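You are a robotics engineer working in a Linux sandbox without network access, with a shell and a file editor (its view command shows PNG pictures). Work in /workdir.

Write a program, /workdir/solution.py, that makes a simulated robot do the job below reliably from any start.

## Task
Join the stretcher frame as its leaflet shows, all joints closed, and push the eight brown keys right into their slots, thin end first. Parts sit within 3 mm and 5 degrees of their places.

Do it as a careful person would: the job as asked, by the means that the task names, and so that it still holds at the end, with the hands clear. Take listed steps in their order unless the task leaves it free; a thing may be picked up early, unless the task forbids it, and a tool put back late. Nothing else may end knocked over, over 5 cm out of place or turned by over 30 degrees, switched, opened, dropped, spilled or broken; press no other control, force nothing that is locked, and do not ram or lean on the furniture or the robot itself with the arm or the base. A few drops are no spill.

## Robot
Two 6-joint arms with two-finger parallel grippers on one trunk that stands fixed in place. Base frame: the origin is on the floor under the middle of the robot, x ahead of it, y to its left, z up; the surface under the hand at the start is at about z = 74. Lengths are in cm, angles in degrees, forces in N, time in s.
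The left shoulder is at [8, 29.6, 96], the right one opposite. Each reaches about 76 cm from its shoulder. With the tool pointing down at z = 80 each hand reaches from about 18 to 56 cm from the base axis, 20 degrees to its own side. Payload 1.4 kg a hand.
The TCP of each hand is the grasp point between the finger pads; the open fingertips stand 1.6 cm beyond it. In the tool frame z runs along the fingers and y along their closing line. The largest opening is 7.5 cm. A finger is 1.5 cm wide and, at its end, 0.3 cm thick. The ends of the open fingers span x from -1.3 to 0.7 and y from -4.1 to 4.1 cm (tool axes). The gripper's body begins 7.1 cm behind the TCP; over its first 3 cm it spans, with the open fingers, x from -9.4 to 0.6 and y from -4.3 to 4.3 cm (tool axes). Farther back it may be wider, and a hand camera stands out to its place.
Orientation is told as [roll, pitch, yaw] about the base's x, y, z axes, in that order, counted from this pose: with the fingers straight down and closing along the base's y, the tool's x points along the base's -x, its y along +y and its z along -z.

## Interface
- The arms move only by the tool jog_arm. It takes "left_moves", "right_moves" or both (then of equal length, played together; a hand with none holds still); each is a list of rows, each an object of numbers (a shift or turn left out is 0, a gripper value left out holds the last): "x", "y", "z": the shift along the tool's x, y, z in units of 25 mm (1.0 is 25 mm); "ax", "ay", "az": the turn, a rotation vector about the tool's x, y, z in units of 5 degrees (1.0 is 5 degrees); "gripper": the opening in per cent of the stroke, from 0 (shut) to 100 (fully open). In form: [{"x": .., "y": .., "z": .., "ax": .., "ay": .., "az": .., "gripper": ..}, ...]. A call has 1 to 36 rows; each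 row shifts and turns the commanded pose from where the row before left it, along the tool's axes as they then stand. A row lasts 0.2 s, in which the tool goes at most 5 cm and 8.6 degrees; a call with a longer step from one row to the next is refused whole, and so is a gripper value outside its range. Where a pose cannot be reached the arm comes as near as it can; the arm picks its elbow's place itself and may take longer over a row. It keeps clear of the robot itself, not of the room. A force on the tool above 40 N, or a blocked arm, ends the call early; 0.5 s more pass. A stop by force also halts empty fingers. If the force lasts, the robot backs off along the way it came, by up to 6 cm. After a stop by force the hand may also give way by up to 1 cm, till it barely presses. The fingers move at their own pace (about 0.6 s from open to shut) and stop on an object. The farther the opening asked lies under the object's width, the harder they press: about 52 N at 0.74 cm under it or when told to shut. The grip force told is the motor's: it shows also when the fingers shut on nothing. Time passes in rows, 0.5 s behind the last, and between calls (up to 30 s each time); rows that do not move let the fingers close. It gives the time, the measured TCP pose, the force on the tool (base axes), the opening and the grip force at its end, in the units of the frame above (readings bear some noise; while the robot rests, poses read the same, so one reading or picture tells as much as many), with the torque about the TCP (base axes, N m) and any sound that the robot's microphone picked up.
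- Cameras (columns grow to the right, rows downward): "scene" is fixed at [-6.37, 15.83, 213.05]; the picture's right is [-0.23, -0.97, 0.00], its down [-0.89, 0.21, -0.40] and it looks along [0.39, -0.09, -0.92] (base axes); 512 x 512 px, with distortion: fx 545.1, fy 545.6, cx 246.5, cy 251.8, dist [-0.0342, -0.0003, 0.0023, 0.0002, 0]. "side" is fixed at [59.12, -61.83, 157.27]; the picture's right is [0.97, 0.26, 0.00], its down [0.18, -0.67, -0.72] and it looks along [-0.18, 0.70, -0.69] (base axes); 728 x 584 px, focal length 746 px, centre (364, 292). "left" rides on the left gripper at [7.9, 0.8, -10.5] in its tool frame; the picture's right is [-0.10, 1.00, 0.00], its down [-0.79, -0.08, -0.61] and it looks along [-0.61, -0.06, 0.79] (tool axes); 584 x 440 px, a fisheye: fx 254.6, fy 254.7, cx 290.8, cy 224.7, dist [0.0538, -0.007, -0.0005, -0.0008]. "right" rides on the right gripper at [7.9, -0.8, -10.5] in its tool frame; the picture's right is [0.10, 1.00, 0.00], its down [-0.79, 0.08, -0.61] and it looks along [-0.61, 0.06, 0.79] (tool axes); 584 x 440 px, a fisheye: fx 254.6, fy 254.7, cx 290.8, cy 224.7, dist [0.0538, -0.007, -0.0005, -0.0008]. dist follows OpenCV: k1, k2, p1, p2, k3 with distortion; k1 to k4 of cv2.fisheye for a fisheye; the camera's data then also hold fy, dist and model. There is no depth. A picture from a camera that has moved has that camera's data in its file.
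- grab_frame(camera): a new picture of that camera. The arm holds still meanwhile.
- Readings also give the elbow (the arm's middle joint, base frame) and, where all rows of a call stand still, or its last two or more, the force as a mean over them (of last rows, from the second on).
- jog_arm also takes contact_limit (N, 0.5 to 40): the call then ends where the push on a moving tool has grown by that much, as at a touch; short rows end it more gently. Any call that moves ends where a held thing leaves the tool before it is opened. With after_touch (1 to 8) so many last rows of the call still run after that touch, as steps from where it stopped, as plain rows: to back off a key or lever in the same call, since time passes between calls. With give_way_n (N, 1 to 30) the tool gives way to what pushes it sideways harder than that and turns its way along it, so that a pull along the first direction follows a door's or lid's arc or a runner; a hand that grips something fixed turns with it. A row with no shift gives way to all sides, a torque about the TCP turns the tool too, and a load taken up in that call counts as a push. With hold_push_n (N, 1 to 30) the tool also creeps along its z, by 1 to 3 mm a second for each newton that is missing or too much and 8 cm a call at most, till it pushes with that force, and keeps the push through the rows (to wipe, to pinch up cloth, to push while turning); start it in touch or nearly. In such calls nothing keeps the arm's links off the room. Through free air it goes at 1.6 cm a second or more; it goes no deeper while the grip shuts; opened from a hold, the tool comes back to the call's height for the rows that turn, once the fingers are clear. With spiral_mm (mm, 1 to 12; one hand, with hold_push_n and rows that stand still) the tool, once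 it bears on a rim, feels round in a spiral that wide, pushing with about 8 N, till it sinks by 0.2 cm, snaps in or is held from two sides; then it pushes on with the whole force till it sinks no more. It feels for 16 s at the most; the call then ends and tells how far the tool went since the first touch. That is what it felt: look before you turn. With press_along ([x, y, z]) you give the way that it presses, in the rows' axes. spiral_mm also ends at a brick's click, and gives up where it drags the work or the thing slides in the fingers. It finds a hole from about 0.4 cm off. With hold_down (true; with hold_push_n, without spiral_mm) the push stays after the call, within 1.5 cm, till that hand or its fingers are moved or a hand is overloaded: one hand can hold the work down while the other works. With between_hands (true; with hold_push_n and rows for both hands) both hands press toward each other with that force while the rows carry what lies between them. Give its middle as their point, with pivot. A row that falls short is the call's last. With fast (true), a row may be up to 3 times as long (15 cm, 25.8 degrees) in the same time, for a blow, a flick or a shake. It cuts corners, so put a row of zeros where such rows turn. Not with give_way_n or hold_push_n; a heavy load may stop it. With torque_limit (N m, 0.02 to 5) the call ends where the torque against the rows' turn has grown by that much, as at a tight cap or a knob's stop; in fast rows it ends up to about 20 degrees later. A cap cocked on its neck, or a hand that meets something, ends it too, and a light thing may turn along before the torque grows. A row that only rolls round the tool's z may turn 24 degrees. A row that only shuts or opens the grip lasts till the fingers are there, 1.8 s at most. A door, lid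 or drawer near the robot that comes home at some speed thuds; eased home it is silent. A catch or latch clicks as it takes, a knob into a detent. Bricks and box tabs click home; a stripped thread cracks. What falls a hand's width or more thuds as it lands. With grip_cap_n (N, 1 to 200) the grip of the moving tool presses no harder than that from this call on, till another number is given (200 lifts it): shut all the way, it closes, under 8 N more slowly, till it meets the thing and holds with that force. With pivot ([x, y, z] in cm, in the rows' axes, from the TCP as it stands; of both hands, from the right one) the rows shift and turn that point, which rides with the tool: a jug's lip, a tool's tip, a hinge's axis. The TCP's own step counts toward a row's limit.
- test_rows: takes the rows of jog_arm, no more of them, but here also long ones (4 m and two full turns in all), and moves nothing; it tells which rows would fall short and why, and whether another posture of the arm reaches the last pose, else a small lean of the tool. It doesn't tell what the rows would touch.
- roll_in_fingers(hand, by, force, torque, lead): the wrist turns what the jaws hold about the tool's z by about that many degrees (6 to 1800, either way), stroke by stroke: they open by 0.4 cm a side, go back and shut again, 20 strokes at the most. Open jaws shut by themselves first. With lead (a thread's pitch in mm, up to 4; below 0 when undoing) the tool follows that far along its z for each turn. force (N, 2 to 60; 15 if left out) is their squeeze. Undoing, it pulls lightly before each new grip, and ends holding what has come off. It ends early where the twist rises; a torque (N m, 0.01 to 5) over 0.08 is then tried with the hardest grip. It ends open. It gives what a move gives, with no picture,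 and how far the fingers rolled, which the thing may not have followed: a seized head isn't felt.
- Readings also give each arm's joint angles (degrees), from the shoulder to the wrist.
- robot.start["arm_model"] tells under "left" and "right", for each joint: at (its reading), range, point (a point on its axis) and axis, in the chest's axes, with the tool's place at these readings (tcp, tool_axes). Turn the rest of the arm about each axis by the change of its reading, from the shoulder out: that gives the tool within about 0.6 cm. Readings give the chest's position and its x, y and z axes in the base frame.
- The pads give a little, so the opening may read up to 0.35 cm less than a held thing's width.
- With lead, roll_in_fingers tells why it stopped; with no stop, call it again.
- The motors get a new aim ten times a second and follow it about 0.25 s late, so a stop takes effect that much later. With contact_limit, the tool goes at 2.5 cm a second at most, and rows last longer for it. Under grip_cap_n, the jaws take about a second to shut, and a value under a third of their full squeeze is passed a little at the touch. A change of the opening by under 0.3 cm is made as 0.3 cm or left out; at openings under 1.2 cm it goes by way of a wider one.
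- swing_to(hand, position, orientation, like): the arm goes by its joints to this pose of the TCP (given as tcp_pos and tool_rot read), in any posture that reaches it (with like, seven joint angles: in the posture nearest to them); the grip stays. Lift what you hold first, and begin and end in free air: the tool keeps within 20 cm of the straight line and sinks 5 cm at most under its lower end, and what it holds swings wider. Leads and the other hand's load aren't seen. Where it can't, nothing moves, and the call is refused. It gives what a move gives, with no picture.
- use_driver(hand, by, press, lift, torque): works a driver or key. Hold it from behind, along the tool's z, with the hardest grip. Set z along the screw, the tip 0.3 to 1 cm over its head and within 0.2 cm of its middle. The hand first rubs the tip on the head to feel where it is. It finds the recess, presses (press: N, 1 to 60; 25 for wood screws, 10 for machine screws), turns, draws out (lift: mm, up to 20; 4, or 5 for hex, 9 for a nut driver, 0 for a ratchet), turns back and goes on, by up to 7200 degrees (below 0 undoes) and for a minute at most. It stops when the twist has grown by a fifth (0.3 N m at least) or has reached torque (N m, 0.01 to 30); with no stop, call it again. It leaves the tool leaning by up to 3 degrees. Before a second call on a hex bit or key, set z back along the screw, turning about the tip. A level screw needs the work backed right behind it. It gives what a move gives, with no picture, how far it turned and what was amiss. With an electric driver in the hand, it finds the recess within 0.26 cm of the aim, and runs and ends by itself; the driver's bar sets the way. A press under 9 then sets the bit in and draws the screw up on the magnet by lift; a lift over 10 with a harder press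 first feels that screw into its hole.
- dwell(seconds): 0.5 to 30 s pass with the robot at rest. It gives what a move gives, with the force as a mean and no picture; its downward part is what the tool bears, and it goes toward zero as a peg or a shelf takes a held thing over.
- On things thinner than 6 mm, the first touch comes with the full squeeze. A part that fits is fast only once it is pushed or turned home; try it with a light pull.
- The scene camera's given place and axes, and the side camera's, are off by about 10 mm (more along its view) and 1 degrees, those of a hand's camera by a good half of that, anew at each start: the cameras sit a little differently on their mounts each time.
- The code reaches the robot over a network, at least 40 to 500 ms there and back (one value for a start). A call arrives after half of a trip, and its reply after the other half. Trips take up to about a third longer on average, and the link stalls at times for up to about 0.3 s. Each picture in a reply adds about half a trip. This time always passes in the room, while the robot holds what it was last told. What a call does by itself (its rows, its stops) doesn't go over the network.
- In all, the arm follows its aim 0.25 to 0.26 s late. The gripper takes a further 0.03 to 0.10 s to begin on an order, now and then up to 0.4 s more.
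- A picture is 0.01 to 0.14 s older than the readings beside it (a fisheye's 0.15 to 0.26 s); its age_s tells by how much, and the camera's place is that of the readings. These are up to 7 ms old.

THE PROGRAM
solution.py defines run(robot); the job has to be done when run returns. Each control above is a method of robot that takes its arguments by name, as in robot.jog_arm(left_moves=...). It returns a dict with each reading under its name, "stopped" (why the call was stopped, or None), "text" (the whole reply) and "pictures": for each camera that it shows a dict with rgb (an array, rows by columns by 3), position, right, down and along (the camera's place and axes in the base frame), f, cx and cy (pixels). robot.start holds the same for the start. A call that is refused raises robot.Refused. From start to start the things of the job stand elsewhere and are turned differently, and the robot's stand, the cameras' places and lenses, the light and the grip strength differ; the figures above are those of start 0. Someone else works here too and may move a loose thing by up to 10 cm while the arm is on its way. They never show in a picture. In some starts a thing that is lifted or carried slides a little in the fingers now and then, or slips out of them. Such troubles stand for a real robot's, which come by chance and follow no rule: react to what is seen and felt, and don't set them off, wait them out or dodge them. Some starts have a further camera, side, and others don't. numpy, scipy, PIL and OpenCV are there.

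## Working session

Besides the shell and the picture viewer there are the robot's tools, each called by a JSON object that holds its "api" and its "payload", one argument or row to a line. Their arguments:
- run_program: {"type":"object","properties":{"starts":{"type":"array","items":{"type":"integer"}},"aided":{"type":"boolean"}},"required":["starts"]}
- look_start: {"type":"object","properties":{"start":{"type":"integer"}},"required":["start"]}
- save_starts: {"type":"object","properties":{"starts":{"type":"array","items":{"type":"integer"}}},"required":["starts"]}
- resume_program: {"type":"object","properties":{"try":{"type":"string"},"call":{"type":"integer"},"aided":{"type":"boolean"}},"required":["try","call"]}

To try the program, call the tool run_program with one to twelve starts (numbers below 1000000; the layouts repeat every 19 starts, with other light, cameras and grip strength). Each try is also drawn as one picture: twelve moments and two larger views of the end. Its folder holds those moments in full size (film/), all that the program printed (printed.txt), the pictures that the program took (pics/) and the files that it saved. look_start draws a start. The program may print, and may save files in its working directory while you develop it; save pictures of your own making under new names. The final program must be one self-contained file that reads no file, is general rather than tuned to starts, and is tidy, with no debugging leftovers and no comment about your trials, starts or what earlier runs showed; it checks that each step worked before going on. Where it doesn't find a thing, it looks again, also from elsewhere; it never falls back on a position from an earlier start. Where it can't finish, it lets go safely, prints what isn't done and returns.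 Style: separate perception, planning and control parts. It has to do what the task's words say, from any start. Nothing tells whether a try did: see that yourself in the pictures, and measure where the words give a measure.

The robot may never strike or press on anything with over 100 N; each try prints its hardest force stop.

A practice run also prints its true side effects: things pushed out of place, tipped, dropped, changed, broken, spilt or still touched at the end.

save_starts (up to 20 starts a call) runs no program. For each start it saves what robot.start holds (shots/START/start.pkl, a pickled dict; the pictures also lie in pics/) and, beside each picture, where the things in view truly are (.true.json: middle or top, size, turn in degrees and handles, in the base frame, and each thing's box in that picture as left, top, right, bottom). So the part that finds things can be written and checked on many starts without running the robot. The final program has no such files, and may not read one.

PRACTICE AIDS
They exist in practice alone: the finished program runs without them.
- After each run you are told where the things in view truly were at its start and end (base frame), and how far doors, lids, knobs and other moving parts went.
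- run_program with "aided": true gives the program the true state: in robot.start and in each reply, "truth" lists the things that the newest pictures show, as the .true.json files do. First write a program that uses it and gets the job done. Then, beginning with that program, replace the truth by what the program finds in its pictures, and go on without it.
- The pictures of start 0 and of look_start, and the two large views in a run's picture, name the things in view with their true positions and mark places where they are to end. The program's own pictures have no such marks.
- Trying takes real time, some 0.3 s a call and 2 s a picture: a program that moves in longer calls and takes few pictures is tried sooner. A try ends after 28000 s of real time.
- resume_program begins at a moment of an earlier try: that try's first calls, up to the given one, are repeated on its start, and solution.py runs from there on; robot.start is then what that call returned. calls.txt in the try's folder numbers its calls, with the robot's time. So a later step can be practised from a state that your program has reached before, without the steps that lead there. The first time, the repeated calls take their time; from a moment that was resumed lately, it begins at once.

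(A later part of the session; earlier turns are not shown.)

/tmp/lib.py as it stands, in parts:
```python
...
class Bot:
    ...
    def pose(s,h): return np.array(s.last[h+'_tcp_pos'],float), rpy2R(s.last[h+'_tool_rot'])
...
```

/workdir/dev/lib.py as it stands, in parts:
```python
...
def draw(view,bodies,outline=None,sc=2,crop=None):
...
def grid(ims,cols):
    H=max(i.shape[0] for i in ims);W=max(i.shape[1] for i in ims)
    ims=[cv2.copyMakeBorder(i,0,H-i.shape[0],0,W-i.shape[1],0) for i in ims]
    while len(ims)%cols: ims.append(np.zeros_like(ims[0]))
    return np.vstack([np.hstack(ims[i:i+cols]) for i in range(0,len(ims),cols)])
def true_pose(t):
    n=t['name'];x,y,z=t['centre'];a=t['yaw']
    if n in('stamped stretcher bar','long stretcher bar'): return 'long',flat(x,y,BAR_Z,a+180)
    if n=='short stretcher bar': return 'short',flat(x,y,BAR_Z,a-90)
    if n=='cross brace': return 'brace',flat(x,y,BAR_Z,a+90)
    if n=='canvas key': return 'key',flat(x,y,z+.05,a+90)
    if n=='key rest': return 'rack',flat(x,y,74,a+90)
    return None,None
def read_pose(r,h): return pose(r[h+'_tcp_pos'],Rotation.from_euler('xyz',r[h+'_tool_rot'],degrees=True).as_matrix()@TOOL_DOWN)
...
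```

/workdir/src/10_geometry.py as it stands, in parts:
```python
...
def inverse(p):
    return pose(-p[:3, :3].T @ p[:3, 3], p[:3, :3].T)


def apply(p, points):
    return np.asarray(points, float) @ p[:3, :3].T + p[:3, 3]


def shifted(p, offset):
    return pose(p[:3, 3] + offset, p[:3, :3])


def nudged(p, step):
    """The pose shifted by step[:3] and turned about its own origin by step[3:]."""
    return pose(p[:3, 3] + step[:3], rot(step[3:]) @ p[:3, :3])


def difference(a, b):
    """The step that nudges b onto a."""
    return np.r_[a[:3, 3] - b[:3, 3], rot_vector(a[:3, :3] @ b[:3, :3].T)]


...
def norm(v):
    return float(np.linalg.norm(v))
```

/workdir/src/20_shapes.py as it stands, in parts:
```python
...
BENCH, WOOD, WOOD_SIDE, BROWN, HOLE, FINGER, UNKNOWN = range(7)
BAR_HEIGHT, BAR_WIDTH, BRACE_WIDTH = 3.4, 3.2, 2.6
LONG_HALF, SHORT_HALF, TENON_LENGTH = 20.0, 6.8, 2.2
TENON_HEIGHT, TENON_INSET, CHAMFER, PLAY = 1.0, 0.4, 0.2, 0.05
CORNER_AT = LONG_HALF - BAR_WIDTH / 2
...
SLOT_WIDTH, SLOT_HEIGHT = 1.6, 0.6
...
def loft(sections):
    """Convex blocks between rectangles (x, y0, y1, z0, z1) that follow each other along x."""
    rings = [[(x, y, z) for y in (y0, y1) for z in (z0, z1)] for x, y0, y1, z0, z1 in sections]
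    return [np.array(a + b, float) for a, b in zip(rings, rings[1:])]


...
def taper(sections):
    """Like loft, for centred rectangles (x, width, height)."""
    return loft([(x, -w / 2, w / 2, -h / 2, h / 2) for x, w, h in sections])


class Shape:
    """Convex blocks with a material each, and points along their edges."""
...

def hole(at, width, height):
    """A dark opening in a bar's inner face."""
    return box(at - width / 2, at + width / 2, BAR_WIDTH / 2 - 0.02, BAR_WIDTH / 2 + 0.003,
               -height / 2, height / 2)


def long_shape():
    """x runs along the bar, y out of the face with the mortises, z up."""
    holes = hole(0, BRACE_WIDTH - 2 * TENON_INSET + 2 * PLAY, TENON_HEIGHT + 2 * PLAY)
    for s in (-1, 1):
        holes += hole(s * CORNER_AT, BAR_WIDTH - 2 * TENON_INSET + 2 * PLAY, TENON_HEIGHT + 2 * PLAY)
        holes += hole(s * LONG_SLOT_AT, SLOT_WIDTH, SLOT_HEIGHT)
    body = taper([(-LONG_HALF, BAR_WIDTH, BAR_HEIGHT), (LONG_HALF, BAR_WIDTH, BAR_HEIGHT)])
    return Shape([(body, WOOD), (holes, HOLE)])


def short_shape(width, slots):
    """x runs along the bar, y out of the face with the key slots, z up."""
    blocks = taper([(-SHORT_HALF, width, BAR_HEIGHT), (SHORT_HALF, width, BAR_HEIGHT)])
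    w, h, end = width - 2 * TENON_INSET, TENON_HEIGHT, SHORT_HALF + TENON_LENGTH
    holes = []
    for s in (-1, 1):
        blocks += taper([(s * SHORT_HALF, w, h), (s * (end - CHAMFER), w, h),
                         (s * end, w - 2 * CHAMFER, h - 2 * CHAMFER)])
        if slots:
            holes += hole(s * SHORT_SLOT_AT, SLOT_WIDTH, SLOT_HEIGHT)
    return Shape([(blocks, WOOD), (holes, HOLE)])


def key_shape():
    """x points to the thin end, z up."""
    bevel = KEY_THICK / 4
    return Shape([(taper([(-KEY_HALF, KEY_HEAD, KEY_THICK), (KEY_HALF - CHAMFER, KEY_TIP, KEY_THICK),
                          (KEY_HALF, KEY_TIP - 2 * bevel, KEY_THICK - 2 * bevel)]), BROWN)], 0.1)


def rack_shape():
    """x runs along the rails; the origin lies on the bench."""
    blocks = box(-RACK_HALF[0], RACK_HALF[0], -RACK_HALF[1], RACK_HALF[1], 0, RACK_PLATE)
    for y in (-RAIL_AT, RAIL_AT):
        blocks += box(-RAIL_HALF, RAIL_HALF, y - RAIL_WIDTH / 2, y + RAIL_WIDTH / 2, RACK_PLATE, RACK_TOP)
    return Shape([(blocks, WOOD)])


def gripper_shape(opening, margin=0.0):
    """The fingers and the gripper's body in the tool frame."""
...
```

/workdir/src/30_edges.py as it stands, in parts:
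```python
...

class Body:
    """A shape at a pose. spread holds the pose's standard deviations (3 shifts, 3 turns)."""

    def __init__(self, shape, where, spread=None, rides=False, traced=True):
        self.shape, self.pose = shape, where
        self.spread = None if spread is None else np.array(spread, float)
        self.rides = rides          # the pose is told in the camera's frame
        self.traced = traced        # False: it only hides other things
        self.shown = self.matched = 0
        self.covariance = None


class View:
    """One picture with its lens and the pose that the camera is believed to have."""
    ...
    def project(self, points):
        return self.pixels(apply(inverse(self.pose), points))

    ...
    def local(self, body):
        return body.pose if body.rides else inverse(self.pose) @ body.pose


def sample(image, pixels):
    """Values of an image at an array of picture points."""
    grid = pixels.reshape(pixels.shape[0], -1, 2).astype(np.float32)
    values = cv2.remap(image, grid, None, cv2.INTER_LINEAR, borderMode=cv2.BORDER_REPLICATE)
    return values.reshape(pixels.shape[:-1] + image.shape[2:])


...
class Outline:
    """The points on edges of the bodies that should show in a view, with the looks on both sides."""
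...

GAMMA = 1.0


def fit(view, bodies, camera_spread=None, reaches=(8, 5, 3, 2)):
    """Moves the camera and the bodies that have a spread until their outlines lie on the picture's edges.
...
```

View /workdir/pics/a.png

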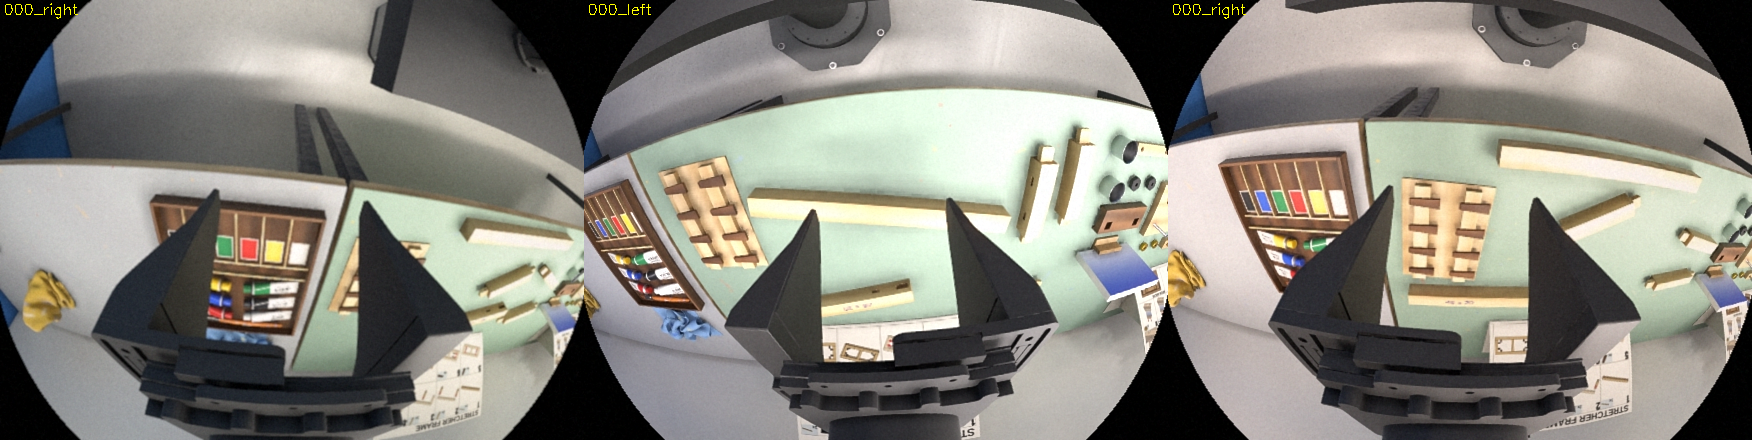

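```bash
cd /workdir; cat >> src/30_edges.py <<'E'
def ramp(values, low, high):
    return np.clip((values - low) / (high - low), 0, 1)


class Colours:
    """Maps of how much each pixel looks like bench, pale wood or a brown key, judged against the bench's hue."""

    def __init__(self, view):
        smooth = cv2.GaussianBlur(view.rgb, (0, 0), 0.8)
        logs = np.log(smooth + 5)
        red, yellow = logs[..., 0] - logs[..., 1], logs[..., 1] - logs[..., 2]
        green = (red < -0.03) & (yellow > 0) & (smooth[..., 1] > 70) & view.usable
        counts, edges = np.histogram(red[green], np.arange(-0.35, 0, 0.02))
        green &= np.abs(red - edges[counts.argmax()] - 0.01) < 0.04
        if not green.any():
            green = view.usable
        self.red, self.yellow = red - np.median(red[green]), yellow - np.median(yellow[green])
        self.bright = logs[..., 1] - np.median(logs[..., 1][green])
        lit = ramp(smooth.max(2), 25, 50) * view.usable
        self.bench = (lit * ramp(-np.abs(self.red + 0.02), -0.13, -0.07) * ramp(self.yellow, -0.12, -0.06)).astype(np.float32)
        self.wood = (lit * ramp(self.red, 0.05, 0.12) * ramp(self.yellow, -0.06, 0.02)).astype(np.float32)
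        self.key = (lit * ramp(self.red - 0.6 * self.yellow, 0.22, 0.3) * ramp(-self.bright, 0.05, 0.25)).astype(np.float32)


def align(view, colours, bodies, spread, pivot, seed=0):
    """Searches widely for the camera pose at which the bodies' outlines part wood from bench.

    The camera is shifted, and turned about the pivot, within the spread. Gives the agreement, 0 to 1.
    """
    outline = Outline(view, bodies, 9.0)
    pairs = np.sort(outline.looks, axis=0)
    use = (pairs[0] == BENCH) & (pairs[1] <= BROWN) & ~np.array([b.rides for b in bodies])[outline.body]
    if use.sum() < 12:
        return 0.0
    points = apply(view.pose, outline.points(view, bodies)[use])
    inward = outline.normals[use] * np.where(outline.looks[0, use] == BENCH, 1, -1)[:, None]
    contrast = colours.wood - colours.bench
    random = np.random.default_rng(seed)
    spread = np.asarray(spread, float)
    steps, width = np.zeros((1, 6)), spread.copy()
    for count, blur in ((1200, 7), (500, 6), (400, 5), (300, 4), (300, 3), (300, 2.5), (200, 2), (200, 2)):
        image = cv2.GaussianBlur(contrast, (0, 0), blur)
        drawn = steps[random.integers(len(steps), size=count)] + random.normal(size=(count, 6)) * width
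        steps = np.vstack([steps, drawn])
        turns = Rotation.from_rotvec(steps[:, 3:], degrees=True).as_matrix()
        moved = (points - pivot - steps[:, None, :3]) @ turns + pivot
        pixels = view.project(moved)
        score = (sample(image, pixels + blur * inward) - sample(image, pixels - blur * inward)).mean(1)
        order = np.argsort(0.003 * ((steps / spread) ** 2).sum(1) - score)[:12]
        steps, agreement = steps[order], score[order[0]]
        width = width * 0.6
    view.pose = shifted(nudged(shifted(view.pose, -pivot), np.zeros(6)), 0)
    view.pose = pose(pivot + steps[0, :3], rot(steps[0, 3:])) @ view.pose
    return float(agreement) / 1.4


E
cat > dev/t3.py <<'E'
from lib import *
run=sys.argv[1]
log=pickle.load(open(f'/workdir/runs/{run}/log.pkl','rb'))
SH=dict(long=long_shape(),short=short_shape(3.2,1),brace=short_shape(2.6,0),key=key_shape(),rack=rack_shape())
ims=[];out=[]
th={}
for e in log:
    for t in e.get('truth') or []:
        k,p=true_pose(t)
        if k: th[(k,tuple(t['centre']))]=(k,p)
for n,e in enumerate([e for e in log[1:] if e.get('tag')=='cal']):
    t0=time.time()
    v=View(e['pic']);h=e['hand'];T=read_pose(e['read'],h)
    B=[Body(SH[k],p,traced=k not in('rack','key') or True) for k,p in th.values()]
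    B.append(Body(gripper_shape(e['read'][h+'_grip_width'],0.4),inverse(v.told)@T,rides=True,traced=False))
    a=align(v,Colours(v),B,[.6,.6,.6,3,3,3],T[:3,3]);t1=time.time()
    for b,(k,p) in zip(B,th.values()): b.spread=np.array([.05,.05,1e-3,1e-2,1e-2,.4])
    o=fit(v,B,[1,1,1,3,3,3])
    d=difference(v.pose@inverse(v.told)@T,T)
    print(n,h[0],f'{a:.2f}',d,o.good.sum(),len(o.good),f'{np.std(o.error[o.good]):.2f} t {t1-t0:.2f} {time.time()-t1:.2f}')
    out.append((e,v.pose,o.good.mean()))
    if n%8==0: ims.append(draw(v,B,o,sc=1))
cv2.imwrite('/workdir/pics/a.png',grid(ims,3))
pickle.dump((out,list(th.values())),open(f'/tmp/{run}.pkl','wb'))
E
cd dev; python3 t3.py 005_start14
```

```text
0 r 0.80 [ 0.16 -2.14  0.07 -2.97  0.95  1.61] 640 724 0.38 t 0.13 0.11
1 r 0.83 [ 0.49 -1.9   0.25 -2.74  1.07  1.8 ] 718 792 0.35 t 0.10 0.11
2 r 0.82 [ 0.59 -1.59  0.22 -3.08  0.54  1.93] 518 547 0.31 t 0.09 0.08
3 r 0.86 [ 0.57 -1.43  1.12 -1.45  1.46  1.56] 789 881 0.37 t 0.09 0.14
4 r 0.88 [ 0.51 -1.1   1.17 -1.15  1.82  1.63] 602 690 0.40 t 0.08 0.11
5 r 0.85 [-0.36 -0.82  1.11 -1.01  2.14  1.87] 655 698 0.34 t 0.08 0.09
6 r 0.83 [ 0.89 -1.12  0.82 -2.21  1.2   1.5 ] 526 572 0.34 t 0.08 0.09
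7 r 0.87 [ 0.75 -0.65  0.94 -1.06  2.2   1.67] 686 758 0.31 t 0.09 0.10
8 r 0.85 [ 0.17 -0.57  0.81 -1.36  2.17  1.89] 670 746 0.34 t 0.08 0.11
9 r 0.84 [ 0.02 -1.35  0.72 -1.75  1.89  1.94] 692 759 0.37 t 0.09 0.12
10 r 0.84 [-0.05 -1.07  0.57 -1.93  1.98  2.01] 599 660 0.36 t 0.09 0.09
11 r 0.83 [-0.24 -2.05 -0.14 -3.3   1.26  1.36] 628 694 0.34 t 0.09 0.13
12 r 0.84 [-0.72 -1.29  0.43 -1.39  2.1   1.37] 812 923 0.39 t 0.08 0.11
13 r 0.86 [-0.49 -1.24  0.84 -1.15  2.22  1.41] 837 912 0.39 t 0.09 0.12
14 r 0.83 [ 0.1  -1.09  1.16 -0.5   1.9   1.4 ] 845 880 0.34 t 0.10 0.12
15 r 0.83 [ 0.25 -1.57  0.51 -2.38  1.59  1.77] 704 783 0.36 t 0.10 0.10
16 r 0.87 [-0.8  -1.26  0.18 -1.9   2.16  1.6 ] 809 936 0.36 t 0.09 0.12
17 r 0.84 [ 0.8  -0.76  0.82 -1.69  2.08  1.65] 634 715 0.31 t 0.10 0.10
18 r 0.86 [-0.19 -1.36  0.82 -1.45  2.08  1.75] 946 1082 0.38 t 0.10 0.14
19 r 0.84 [ 0.21 -1.37  1.23 -1.09  1.97  1.48] 599 656 0.33 t 0.09 0.12
20 r 0.80 [ 0.08 -1.73  0.52 -2.52  1.56  1.37] 759 859 0.35 t 0.12 0.11
21 r 0.86 [-0.18 -1.88  0.7  -2.57  1.68  1.4 ] 564 623 0.32 t 0.09 0.12
22 r 0.83 [ 0.41 -1.96  0.37 -2.69  1.11  1.64] 793 899 0.37 t 0.10 0.11
23 r 0.84 [ 0.44 -2.36  0.03 -3.39  0.65  1.65] 720 779 0.31 t 0.09 0.11
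24 l 0.88 [-0.28  0.75 -0.57  2.07  1.43 -0.56] 762 858 0.32 t 0.10 0.11
25 l 0.86 [ 0.04 -0.6  -0.26 -0.3   1.77 -0.58] 408 484 0.27 t 0.07 0.07
26 l 0.83 [-0.48  0.43 -0.37  1.05  1.83 -0.23] 825 980 0.32 t 0.10 0.13
27 l 0.81 [-0.42  0.28 -0.05  0.97  1.27 -0.53] 615 710 0.30 t 0.10 0.12
28 l 0.80 [ 0.12  0.82 -0.17  1.73  1.06 -0.68] 528 581 0.28 t 0.08 0.11
29 l 0.85 [ 0.36  0.65 -0.32  1.37  1.44 -0.67] 729 818 0.26 t 0.11 0.13
30 l 0.85 [-0.28 -0.58 -0.15  0.02  2.28 -0.8 ] 526 598 0.29 t 0.09 0.08
31 l 0.85 [-0.23  0.63 -0.11  1.79  1.27 -0.6 ] 372 404 0.27 t 0.09 0.11
32 l 0.87 [-0.14  0.48 -0.33  1.8   1.17 -0.61] 632 695 0.28 t 0.09 0.12
33 l 0.86 [-0.38 -0.26 -0.07  0.35  1.82 -0.45] 547 607 0.31 t 0.09 0.09
34 l 0.86 [ 0.02 -0.57 -0.41  0.16  1.99 -0.41] 516 569 0.28 t 0.08 0.09
35 l 0.86 [-0.41 -0.16 -0.1   0.42  1.7  -0.41] 664 766 0.29 t 0.09 0.10
36 l 0.88 [ 0.54  0.96 -0.37  2.3   0.49 -0.64] 555 640 0.35 t 0.08 0.10
37 l 0.84 [ 0.2   0.92 -0.63  1.81  1.45 -0.62] 612 709 0.31 t 0.09 0.12
38 l 0.78 [ 0.17  0.76 -0.38  1.72  1.49 -0.87] 646 741 0.29 t 0.10 0.13
39 l 0.84 [-0.12 -0.35 -0.26  0.87  1.67 -0.91] 511 534 0.26 t 0.08 0.09
40 l 0.84 [-0.02 -0.65 -0.44  0.39  2.16 -0.6 ] 478 535 0.30 t 0.09 0.07
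41 l 0.82 [-0.03  0.81 -0.21  2.14  0.88 -0.32] 520 561 0.26 t 0.09 0.12
42 l 0.81 [ 0.28  0.88 -0.48  1.69  1.59 -0.55] 609 685 0.28 t 0.10 0.13
43 l 0.84 [-0.5   0.12 -0.52  0.7   1.91 -0.4 ] 538 564 0.31 t 0.08 0.11
44 l 0.78 [-0.04  0.78 -0.15  1.69  0.92 -0.72] 522 601 0.29 t 0.09 0.12
45 l 0.88 [-0.08  0.46 -0.39  1.14  2.03 -0.6 ] 304 321 0.30 t 0.07 0.10
46 l 0.83 [-0.37  0.39 -0.33  1.81  1.6  -0.4 ] 612 672 0.32 t 0.09 0.12
47 l 0.79 [-0.05 -0.68 -0.37 -0.06  1.98 -0.72] 410 442 0.25 t 0.07 0.08
```

View /workdir/pics/a.png

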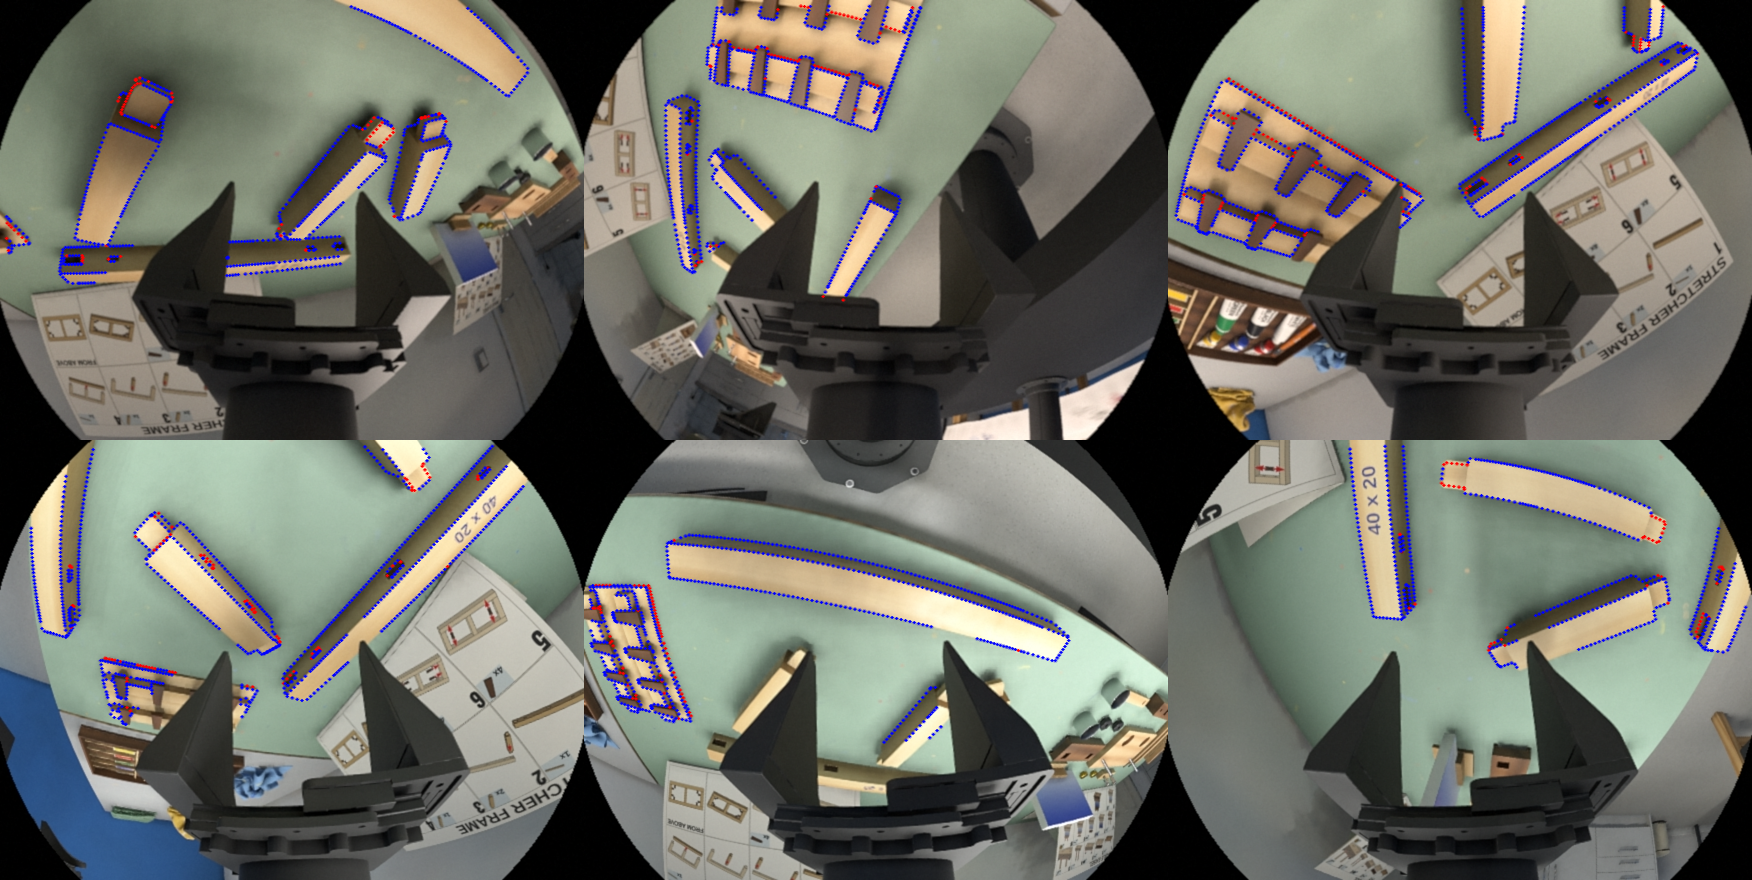

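```bash
cd /workdir/dev; python3 t3.py 005_start0 | tail -2; cat > t4.py <<'E'
from lib import *
import lib
P=dict(W=3.2,H=3.4,LH=20,BW=2.6,SH=6.8,END=9,TW=2.3,TWB=2.0,TH=1.1,TZ=0,CH=.2,CHW=.2,CHH=.2,MW=2.4,MWB=2.1,MH=1.2,MZ=0,MC=18.4,LS=13,SS=3,SW=1.6,SHH=.6,SZ=0,SZ2=0,SW2=1.6,SH2=.6,
 KH=1.8,KT=1.2,KTH=.5,KL=2.5,KC=.2,KCW=.12,KCH=.12,KZ=0,RX=11,RY=7.5,RP=.5,RT=1.7,RA=4,RW=2.4,RH=10.5,RO=0)
lib.GAMMA=float(sys.argv[1])
def shapes(p):
    g=lambda k:p[k]
    def hole(at,w,h,z): return box(at-w/2,at+w/2,g('W')/2-.02,g('W')/2+.003,z-h/2,z+h/2)
    ho=hole(0,g('MWB'),g('MH'),g('MZ'))
    for s in(-1,1): ho+=hole(s*g('MC'),g('MW'),g('MH'),g('MZ'))+hole(s*g('LS'),g('SW'),g('SHH'),g('SZ'))
    out=dict(long=[(taper([(-g('LH'),g('W'),g('H')),(g('LH'),g('W'),g('H'))]),WOOD),(ho,HOLE)])
    for n,w,tw in(('short',g('W'),g('TW')),('brace',g('BW'),g('TWB'))):
        b=taper([(-g('SH'),w,g('H')),(g('SH'),w,g('H'))]);ho=[]
        for s in(-1,1):
            b+=[x+(0,0,g('TZ')) for x in taper([(s*g('SH'),tw,g('TH')),(s*(g('END')-g('CH')),tw,g('TH')),(s*g('END'),tw-2*g('CHW'),g('TH')-2*g('CHH'))])]
            if n=='short': ho+=hole(s*g('SS'),g('SW2'),g('SH2'),g('SZ2'))
        out[n]=[(b,WOOD),(ho,HOLE)]
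    out['key']=[([x+(0,0,g('KZ')) for x in taper([(-g('KL'),g('KH'),g('KTH')),(g('KL')-g('KC'),g('KT'),g('KTH')),(g('KL'),g('KT')-2*g('KCW'),g('KTH')-2*g('KCH'))])],BROWN)]
    b=box(-g('RX'),g('RX'),-g('RY'),g('RY'),0,g('RP'))
    for y in(-g('RA'),g('RA')): b+=box(-g('RH'),g('RH'),g('RO')+y-g('RW')/2,g('RO')+y+g('RW')/2,g('RP'),g('RT'))
    out['rack']=[(b,WOOD)]
    return out
corn=lambda G:np.array([b for bl,_ in G for b in bl])
data=[]
for r in('005_start14','005_start0'):
    out,th=pickle.load(open(f'/tmp/{r}.pkl','rb'))
    data+=[[e,View(e['pic'],p),th] for e,p,q in out if q>.7]
names=list(P);P0=np.array(list(P.values()))
for it in range(4):
    G=shapes(P);SH={k:Shape(g,.1 if k=='key' else .2) for k,g in G.items()}
    D={k:np.array([(corn(shapes({**P,n:P[n]+.01})[k])-corn(G[k]))*100 for n in names]) for k in G}
    A=np.diag(np.ones(len(names))*30.);b=-A@(np.array(list(P.values()))-P0)
    for e,v,th in data:
        h=e['hand'];T=read_pose(e['read'],h)
        B=[Body(SH[k],p,[.05,.05,1e-3,1e-2,1e-2,.4]) for k,p in th]
        B.append(Body(gripper_shape(7.5,0.5),inverse(v.told)@T,rides=True,traced=False))
        o=fit(v,B,[1,1,1,3,3,3],reaches=(4,3,3))
        pts=o.points(v,B);px=v.pixels(pts)
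        sl=np.stack([((v.pixels(pts+.01*x)-px)*o.normals).sum(1)*100 for x in np.eye(3)],1)
        J=np.zeros((len(pts),len(names)));N=np.zeros((len(pts),6+3*len(th)))
        N[:,:3]=sl;N[:,3:6]=np.cross(pts,sl)
        for i,(k,p) in enumerate(th):
            m=o.body==i
            if not m.any(): continue
            bl,a,c,t=[x[o.number[m]] for x in SH[k].source]
            dp=D[k][:,bl,a]*(1-t)+D[k][:,bl,c]*t
            gl=sl[m]@v.local(B[i])[:3,:3]
            J[m]=np.einsum('pnk,nk->np',dp,gl)
            N[m,6+3*i:8+3*i]=gl[:,:2];N[m,8+3*i]=np.cross(SH[k].points[o.number[m]],gl)[:,2]
        w=o.found*o.clean/(1+(o.error/(1.2 if it<2 else .7))**2)**2*np.clip(22/np.linalg.norm(pts,axis=1),0,1)**2
        NN=N.T@(w[:,None]*N)+np.diag([.01]*6+[400,400,20000]*len(th));NJ=N.T@(w[:,None]*J);X=np.linalg.solve(NN,NJ)
        A+=J.T@(w[:,None]*J)-NJ.T@X;b+=J.T@(w*o.error)-X.T@(N.T@(w*o.error))
    d=np.linalg.solve(A,b)
    for n,x in zip(names,d):P[n]+=x
sd=np.sqrt(np.diag(np.linalg.inv(A)))
print(' '.join(f'{n}={P[n]:.3f}'+(f'±{s:.2f}' if s>.015 else '') for n,s in zip(names,sd)))
E
python3 t4.py 1.0 & python3 t4.py 2.2; wait
```

```text
46 l 0.86 [ 0.26  0.04 -0.06 -0.55 -1.41 -2.45] 826 872 0.29 t 0.10 0.14
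47 l 0.89 [-0.27 -0.1  -0.    0.09 -1.69 -2.75] 534 564 0.22 t 0.09 0.09
W=3.162 H=3.394 LH=19.995 BW=2.562 SH=6.798 END=9.000 TW=2.183 TWB=2.184 TH=0.988 TZ=0.011 CH=0.203 CHW=0.266±0.02 CHH=0.150 MW=2.296±0.02 MWB=2.275±0.03 MH=1.024±0.02 MZ=0.073 MC=18.403 LS=13.198±0.02 SS=3.200±0.02 SW=1.532±0.03 SHH=0.545±0.02 SZ=0.064 SZ2=0.042 SW2=1.560±0.03 SH2=0.556±0.02 KH=1.834 KT=1.143 KTH=0.510 KL=2.486 KC=0.138 KCW=0.179±0.02 KCH=0.139±0.02 KZ=-0.025 RX=10.975 RY=7.479 RP=0.406 RT=1.603 RA=4.005 RW=2.533 RH=10.487 RO=-0.002
W=3.205 H=3.324 LH=20.001 BW=2.600 SH=6.806 END=9.025 TW=2.229 TWB=2.226 TH=1.002 TZ=-0.016 CH=0.226 CHW=0.281±0.02 CHH=0.165 MW=2.251±0.03 MWB=2.222±0.03 MH=0.956±0.02 MZ=0.049 MC=18.405 LS=13.202±0.02 SS=3.197±0.02 SW=1.515±0.04 SHH=0.485±0.02 SZ=0.044 SZ2=0.026 SW2=1.535±0.04 SH2=0.496±0.02 KH=1.823 KT=1.130 KTH=0.461 KL=2.475 KC=0.131 KCW=0.180±0.02 KCH=0.123±0.02 KZ=-0.060 RX=10.996 RY=7.506 RP=0.385 RT=1.550 RA=4.007 RW=2.537 RH=10.512 RO=-0.002
```

```bash
cd /workdir; python3 - <<'E'
s=open('src/20_shapes.py').read()
a=s.index('TENON_HEIGHT, TENON_INSET'); b=s.index('BAR_Z =')
s=s[:a]+'''TENON_WIDTH, TENON_HEIGHT, CHAMFER = 2.2, 1.0, 0.2
CORNER_AT = LONG_HALF - BAR_WIDTH / 2
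LONG_SLOT_AT, SHORT_SLOT_AT = 13.2, 3.2
MORTISE_DARK, SLOT_DARK = (2.28, 1.0), (1.54, 0.53)      # the part of each opening that looks dark
KEY_HALF, KEY_THICK, KEY_HEAD, KEY_TIP, KEY_BEVEL = 2.49, 0.5, 1.82, 1.14, 0.14
RACK_HALF, RACK_PLATE, RACK_TOP = (11.0, 7.5), 0.4, 1.62
RAIL_AT, RAIL_WIDTH, RAIL_HALF = 4.0, 2.52, 10.5
'''+s[b:]
s=s.replace('''def hole(at, width, height):
    """A dark opening in a bar's inner face."""
''','''def hole(at, size):
    """A dark opening in a bar's inner face; its lower lip is lit."""
    width, height = size
''').replace("               -height / 2, height / 2)","               0.055 - height / 2, 0.055 + height / 2)")
s=s.replace("hole(0, BRACE_WIDTH - 2 * TENON_INSET + 2 * PLAY, TENON_HEIGHT + 2 * PLAY)","hole(0, MORTISE_DARK)")
s=s.replace("""hole(s * CORNER_AT, BAR_WIDTH - 2 * TENON_INSET + 2 * PLAY, TENON_HEIGHT + 2 * PLAY)
        holes += hole(s * LONG_SLOT_AT, SLOT_WIDTH, SLOT_HEIGHT)""","hole(s * CORNER_AT, MORTISE_DARK) + hole(s * LONG_SLOT_AT, SLOT_DARK)")
s=s.replace("width - 2 * TENON_INSET, TENON_HEIGHT","TENON_WIDTH, TENON_HEIGHT").replace("SHORT_SLOT_AT, SLOT_WIDTH, SLOT_HEIGHT","SHORT_SLOT_AT, SLOT_DARK")
a=s.index('    bevel = KEY_THICK'); b=s.index('def rack_shape')
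s=s[:a]+'''    return Shape([(taper([(-KEY_HALF, KEY_HEAD, KEY_THICK), (KEY_HALF - KEY_BEVEL, KEY_TIP, KEY_THICK),
                          (KEY_HALF, KEY_TIP - 2.4 * KEY_BEVEL, KEY_THICK - 2 * KEY_BEVEL)]), BROWN)], 0.1)


'''+s[b:]
open('src/20_shapes.py','w').write(s)
s=open('src/30_edges.py').read()
s=s.replace("GAMMA = 1.0\n\n\n","").replace("\n\nclass Body:","GAMMA = 1.4        # brings pixel values near to the scale on which the lens blurs\n\n\nclass Body:",1)
s=s.replace("    view.pose = shifted(nudged(shifted(view.pose, -pivot), np.zeros(6)), 0)\n    view.pose = pose(pivot + steps[0, :3], rot(steps[0, 3:])) @ view.pose","    view.pose = pose(pivot + steps[0, :3], rot(steps[0, 3:])) @ shifted(view.pose, -pivot)")
open('src/30_edges.py','w').write(s)
E
sed -i 's/flat(x,y,z+.05,a+90)/flat(x,y,75.87,a+90)/' dev/lib.py
cd dev; cat > t5.py <<'E'
# finger shape + mounts
from lib import *
import lib
from scipy.optimize import least_squares
groups=[]
for r in('005_start14','005_start0'):
    log=pickle.load(open(f'/workdir/runs/{r}/log.pkl','rb'))
    for h in('left','right'):
        es=[e for e in log[1:] if e.get('hand')==h and e['tag']=='open']+[e for e in log[1:] if e.get('hand')==h and e['tag']=='cal'][:5]
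        groups.append([(View(e['pic']),read_pose(e['read'],h),e['read'][h+'_grip_width']) for e in es])
        print([g[2] for g in groups[-1]])
for s in range(1,14):
    d=pickle.load(open(f'/workdir/shots/{s}/start.pkl','rb'))
    for h in('left','right'): groups.append([(View(d['pictures'][h]),read_pose(d,h),7.5)])
F0=np.array(lib.FINGER_SECTIONS);F=F0.copy()
free=[(0,1),(0,3),(0,4),(1,0),(1,1),(1,3),(1,4),(2,1),(2,3),(2,4),(1,2),(0,2)]
nom=[inverse(g[0][1])@g[0][0].told for g in groups]
M=np.zeros((len(groups),6))
def tool_in_cam(i,m): return inverse(nudged(nom[i],m))
for it in range(5):
    lib.FINGER_SECTIONS=F;obs=[]
    for i,g in enumerate(groups):
        for v,T,w in g:
            b=Body(gripper_shape(w),tool_in_cam(i,M[i]),[.5,.5,.5,.6,.6,.6],rides=True)
            o=fit(v,[b],None,reaches=(20,12,6,4) if it==0 else (8,5,3))
            obs.append((i,v,w,[x[o.number[o.found]] for x in b.shape.source],o.target[o.found],o.normals[o.found]))
    def corners(F,w):
        out=[]
        for s in(-1,1): out+=[b[:,[1,2,0]] for b in loft([(z,x0,x1,s*(w/2+a),s*(w/2+c)) for z,x0,x1,a,c in F])]
        return np.array(out)
    def res(x):
        G=F0.copy()
        for k,ij in enumerate(free):G[ij]=x[k]
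        m=x[len(free):].reshape(-1,6);r=[(m/[.35,.35,.35,.5,.5,.5]).ravel(),np.array([(G[ij]-F0[ij])/.4 for ij in free])]
        for i,v,w,(bl,a,c,t),tg,n in obs:
            C=corners(G,w);e=((v.pixels(apply(tool_in_cam(i,m[i]),C[bl,a]*(1-t)+C[bl,c]*t))-tg)*n).sum(1)
            r.append(np.sign(e)*np.sqrt(np.log1p(e*e)))
        return np.concatenate(r)
    s=least_squares(res,np.r_[[F[ij] for ij in free],M.ravel()],max_nfev=6)
    for k,ij in enumerate(free):F[ij]=s.x[k]
    M=s.x[len(free):].reshape(-1,6)
    print(F.ravel(),np.median(np.abs(s.fun)))
print(M[:4]);print('mean',M.mean(0),'std',M.std(0))
lib.FINGER_SECTIONS=F;ims=[]
for i,k in((1,0),(1,1),(1,2),(1,4),(0,0),(2,1)):
    v,T,w=groups[i][k];b=Body(gripper_shape(w),tool_in_cam(i,M[i]),None,rides=True);o=fit(v,[b],None,reaches=(3,))
    ims.append(draw(v,[b],o,2,(130,170,470,330)))
cv2.imwrite('/workdir/pics/a.png',grid(ims,2))
E
time python3 t5.py
```

```text
[7.5, 7.5, 7.5, 7.5, 7.5]
[0.0, 1.5, 3.4, 5.21, 7.5, 7.5, 7.5, 7.5, 7.5, 7.5]
[7.5, 7.5, 7.5, 7.5, 7.5]
[0.0, 1.5, 3.41, 5.19, 7.5, 7.5, 7.5, 7.5, 7.5, 7.5]
[-5.2  -6.55  0.76  0.38  2.39 -1.12 -2.72  0.76  0.04  0.7   1.6  -0.53  0.7   0.01  0.28] 0.2664502229454253
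[-5.2  -6.55  0.77  0.38  2.39 -1.13 -2.73  0.74  0.05  0.74  1.6  -0.52  0.7   0.01  0.29] 0.1505487762248121
[-5.2  -6.58  0.81  0.37  2.33 -1.11 -2.78  0.74  0.05  0.72  1.6  -0.51  0.7  -0.01  0.28] 0.11857447567570215
[-5.2  -6.57  0.82  0.37  2.32 -1.12 -2.79  0.74  0.05  0.72  1.6  -0.52  0.7  -0.    0.27] 0.12009604688490691
[-5.2  -6.55  0.82  0.37  2.32 -1.12 -2.8   0.75  0.05  0.72  1.6  -0.52  0.7  -0.    0.28] 0.1183193470680372
[[ 0.53 -0.28  0.26 -0.31  0.08 -0.51]
 [ 0.14 -0.37 -0.98  0.06 -0.32  0.89]
 [-0.16  0.22  0.5  -0.25 -0.12 -0.05]
 [ 0.18  0.02 -1.22 -0.53 -0.03  0.5 ]]
mean [ 0.08  0.04  0.16 -0.18  0.06  0.01] std [0.45 0.24 0.61 0.27 0.24 0.3 ]
real	0m34.779s
user	0m39.888s
sys	0m0.660s
```

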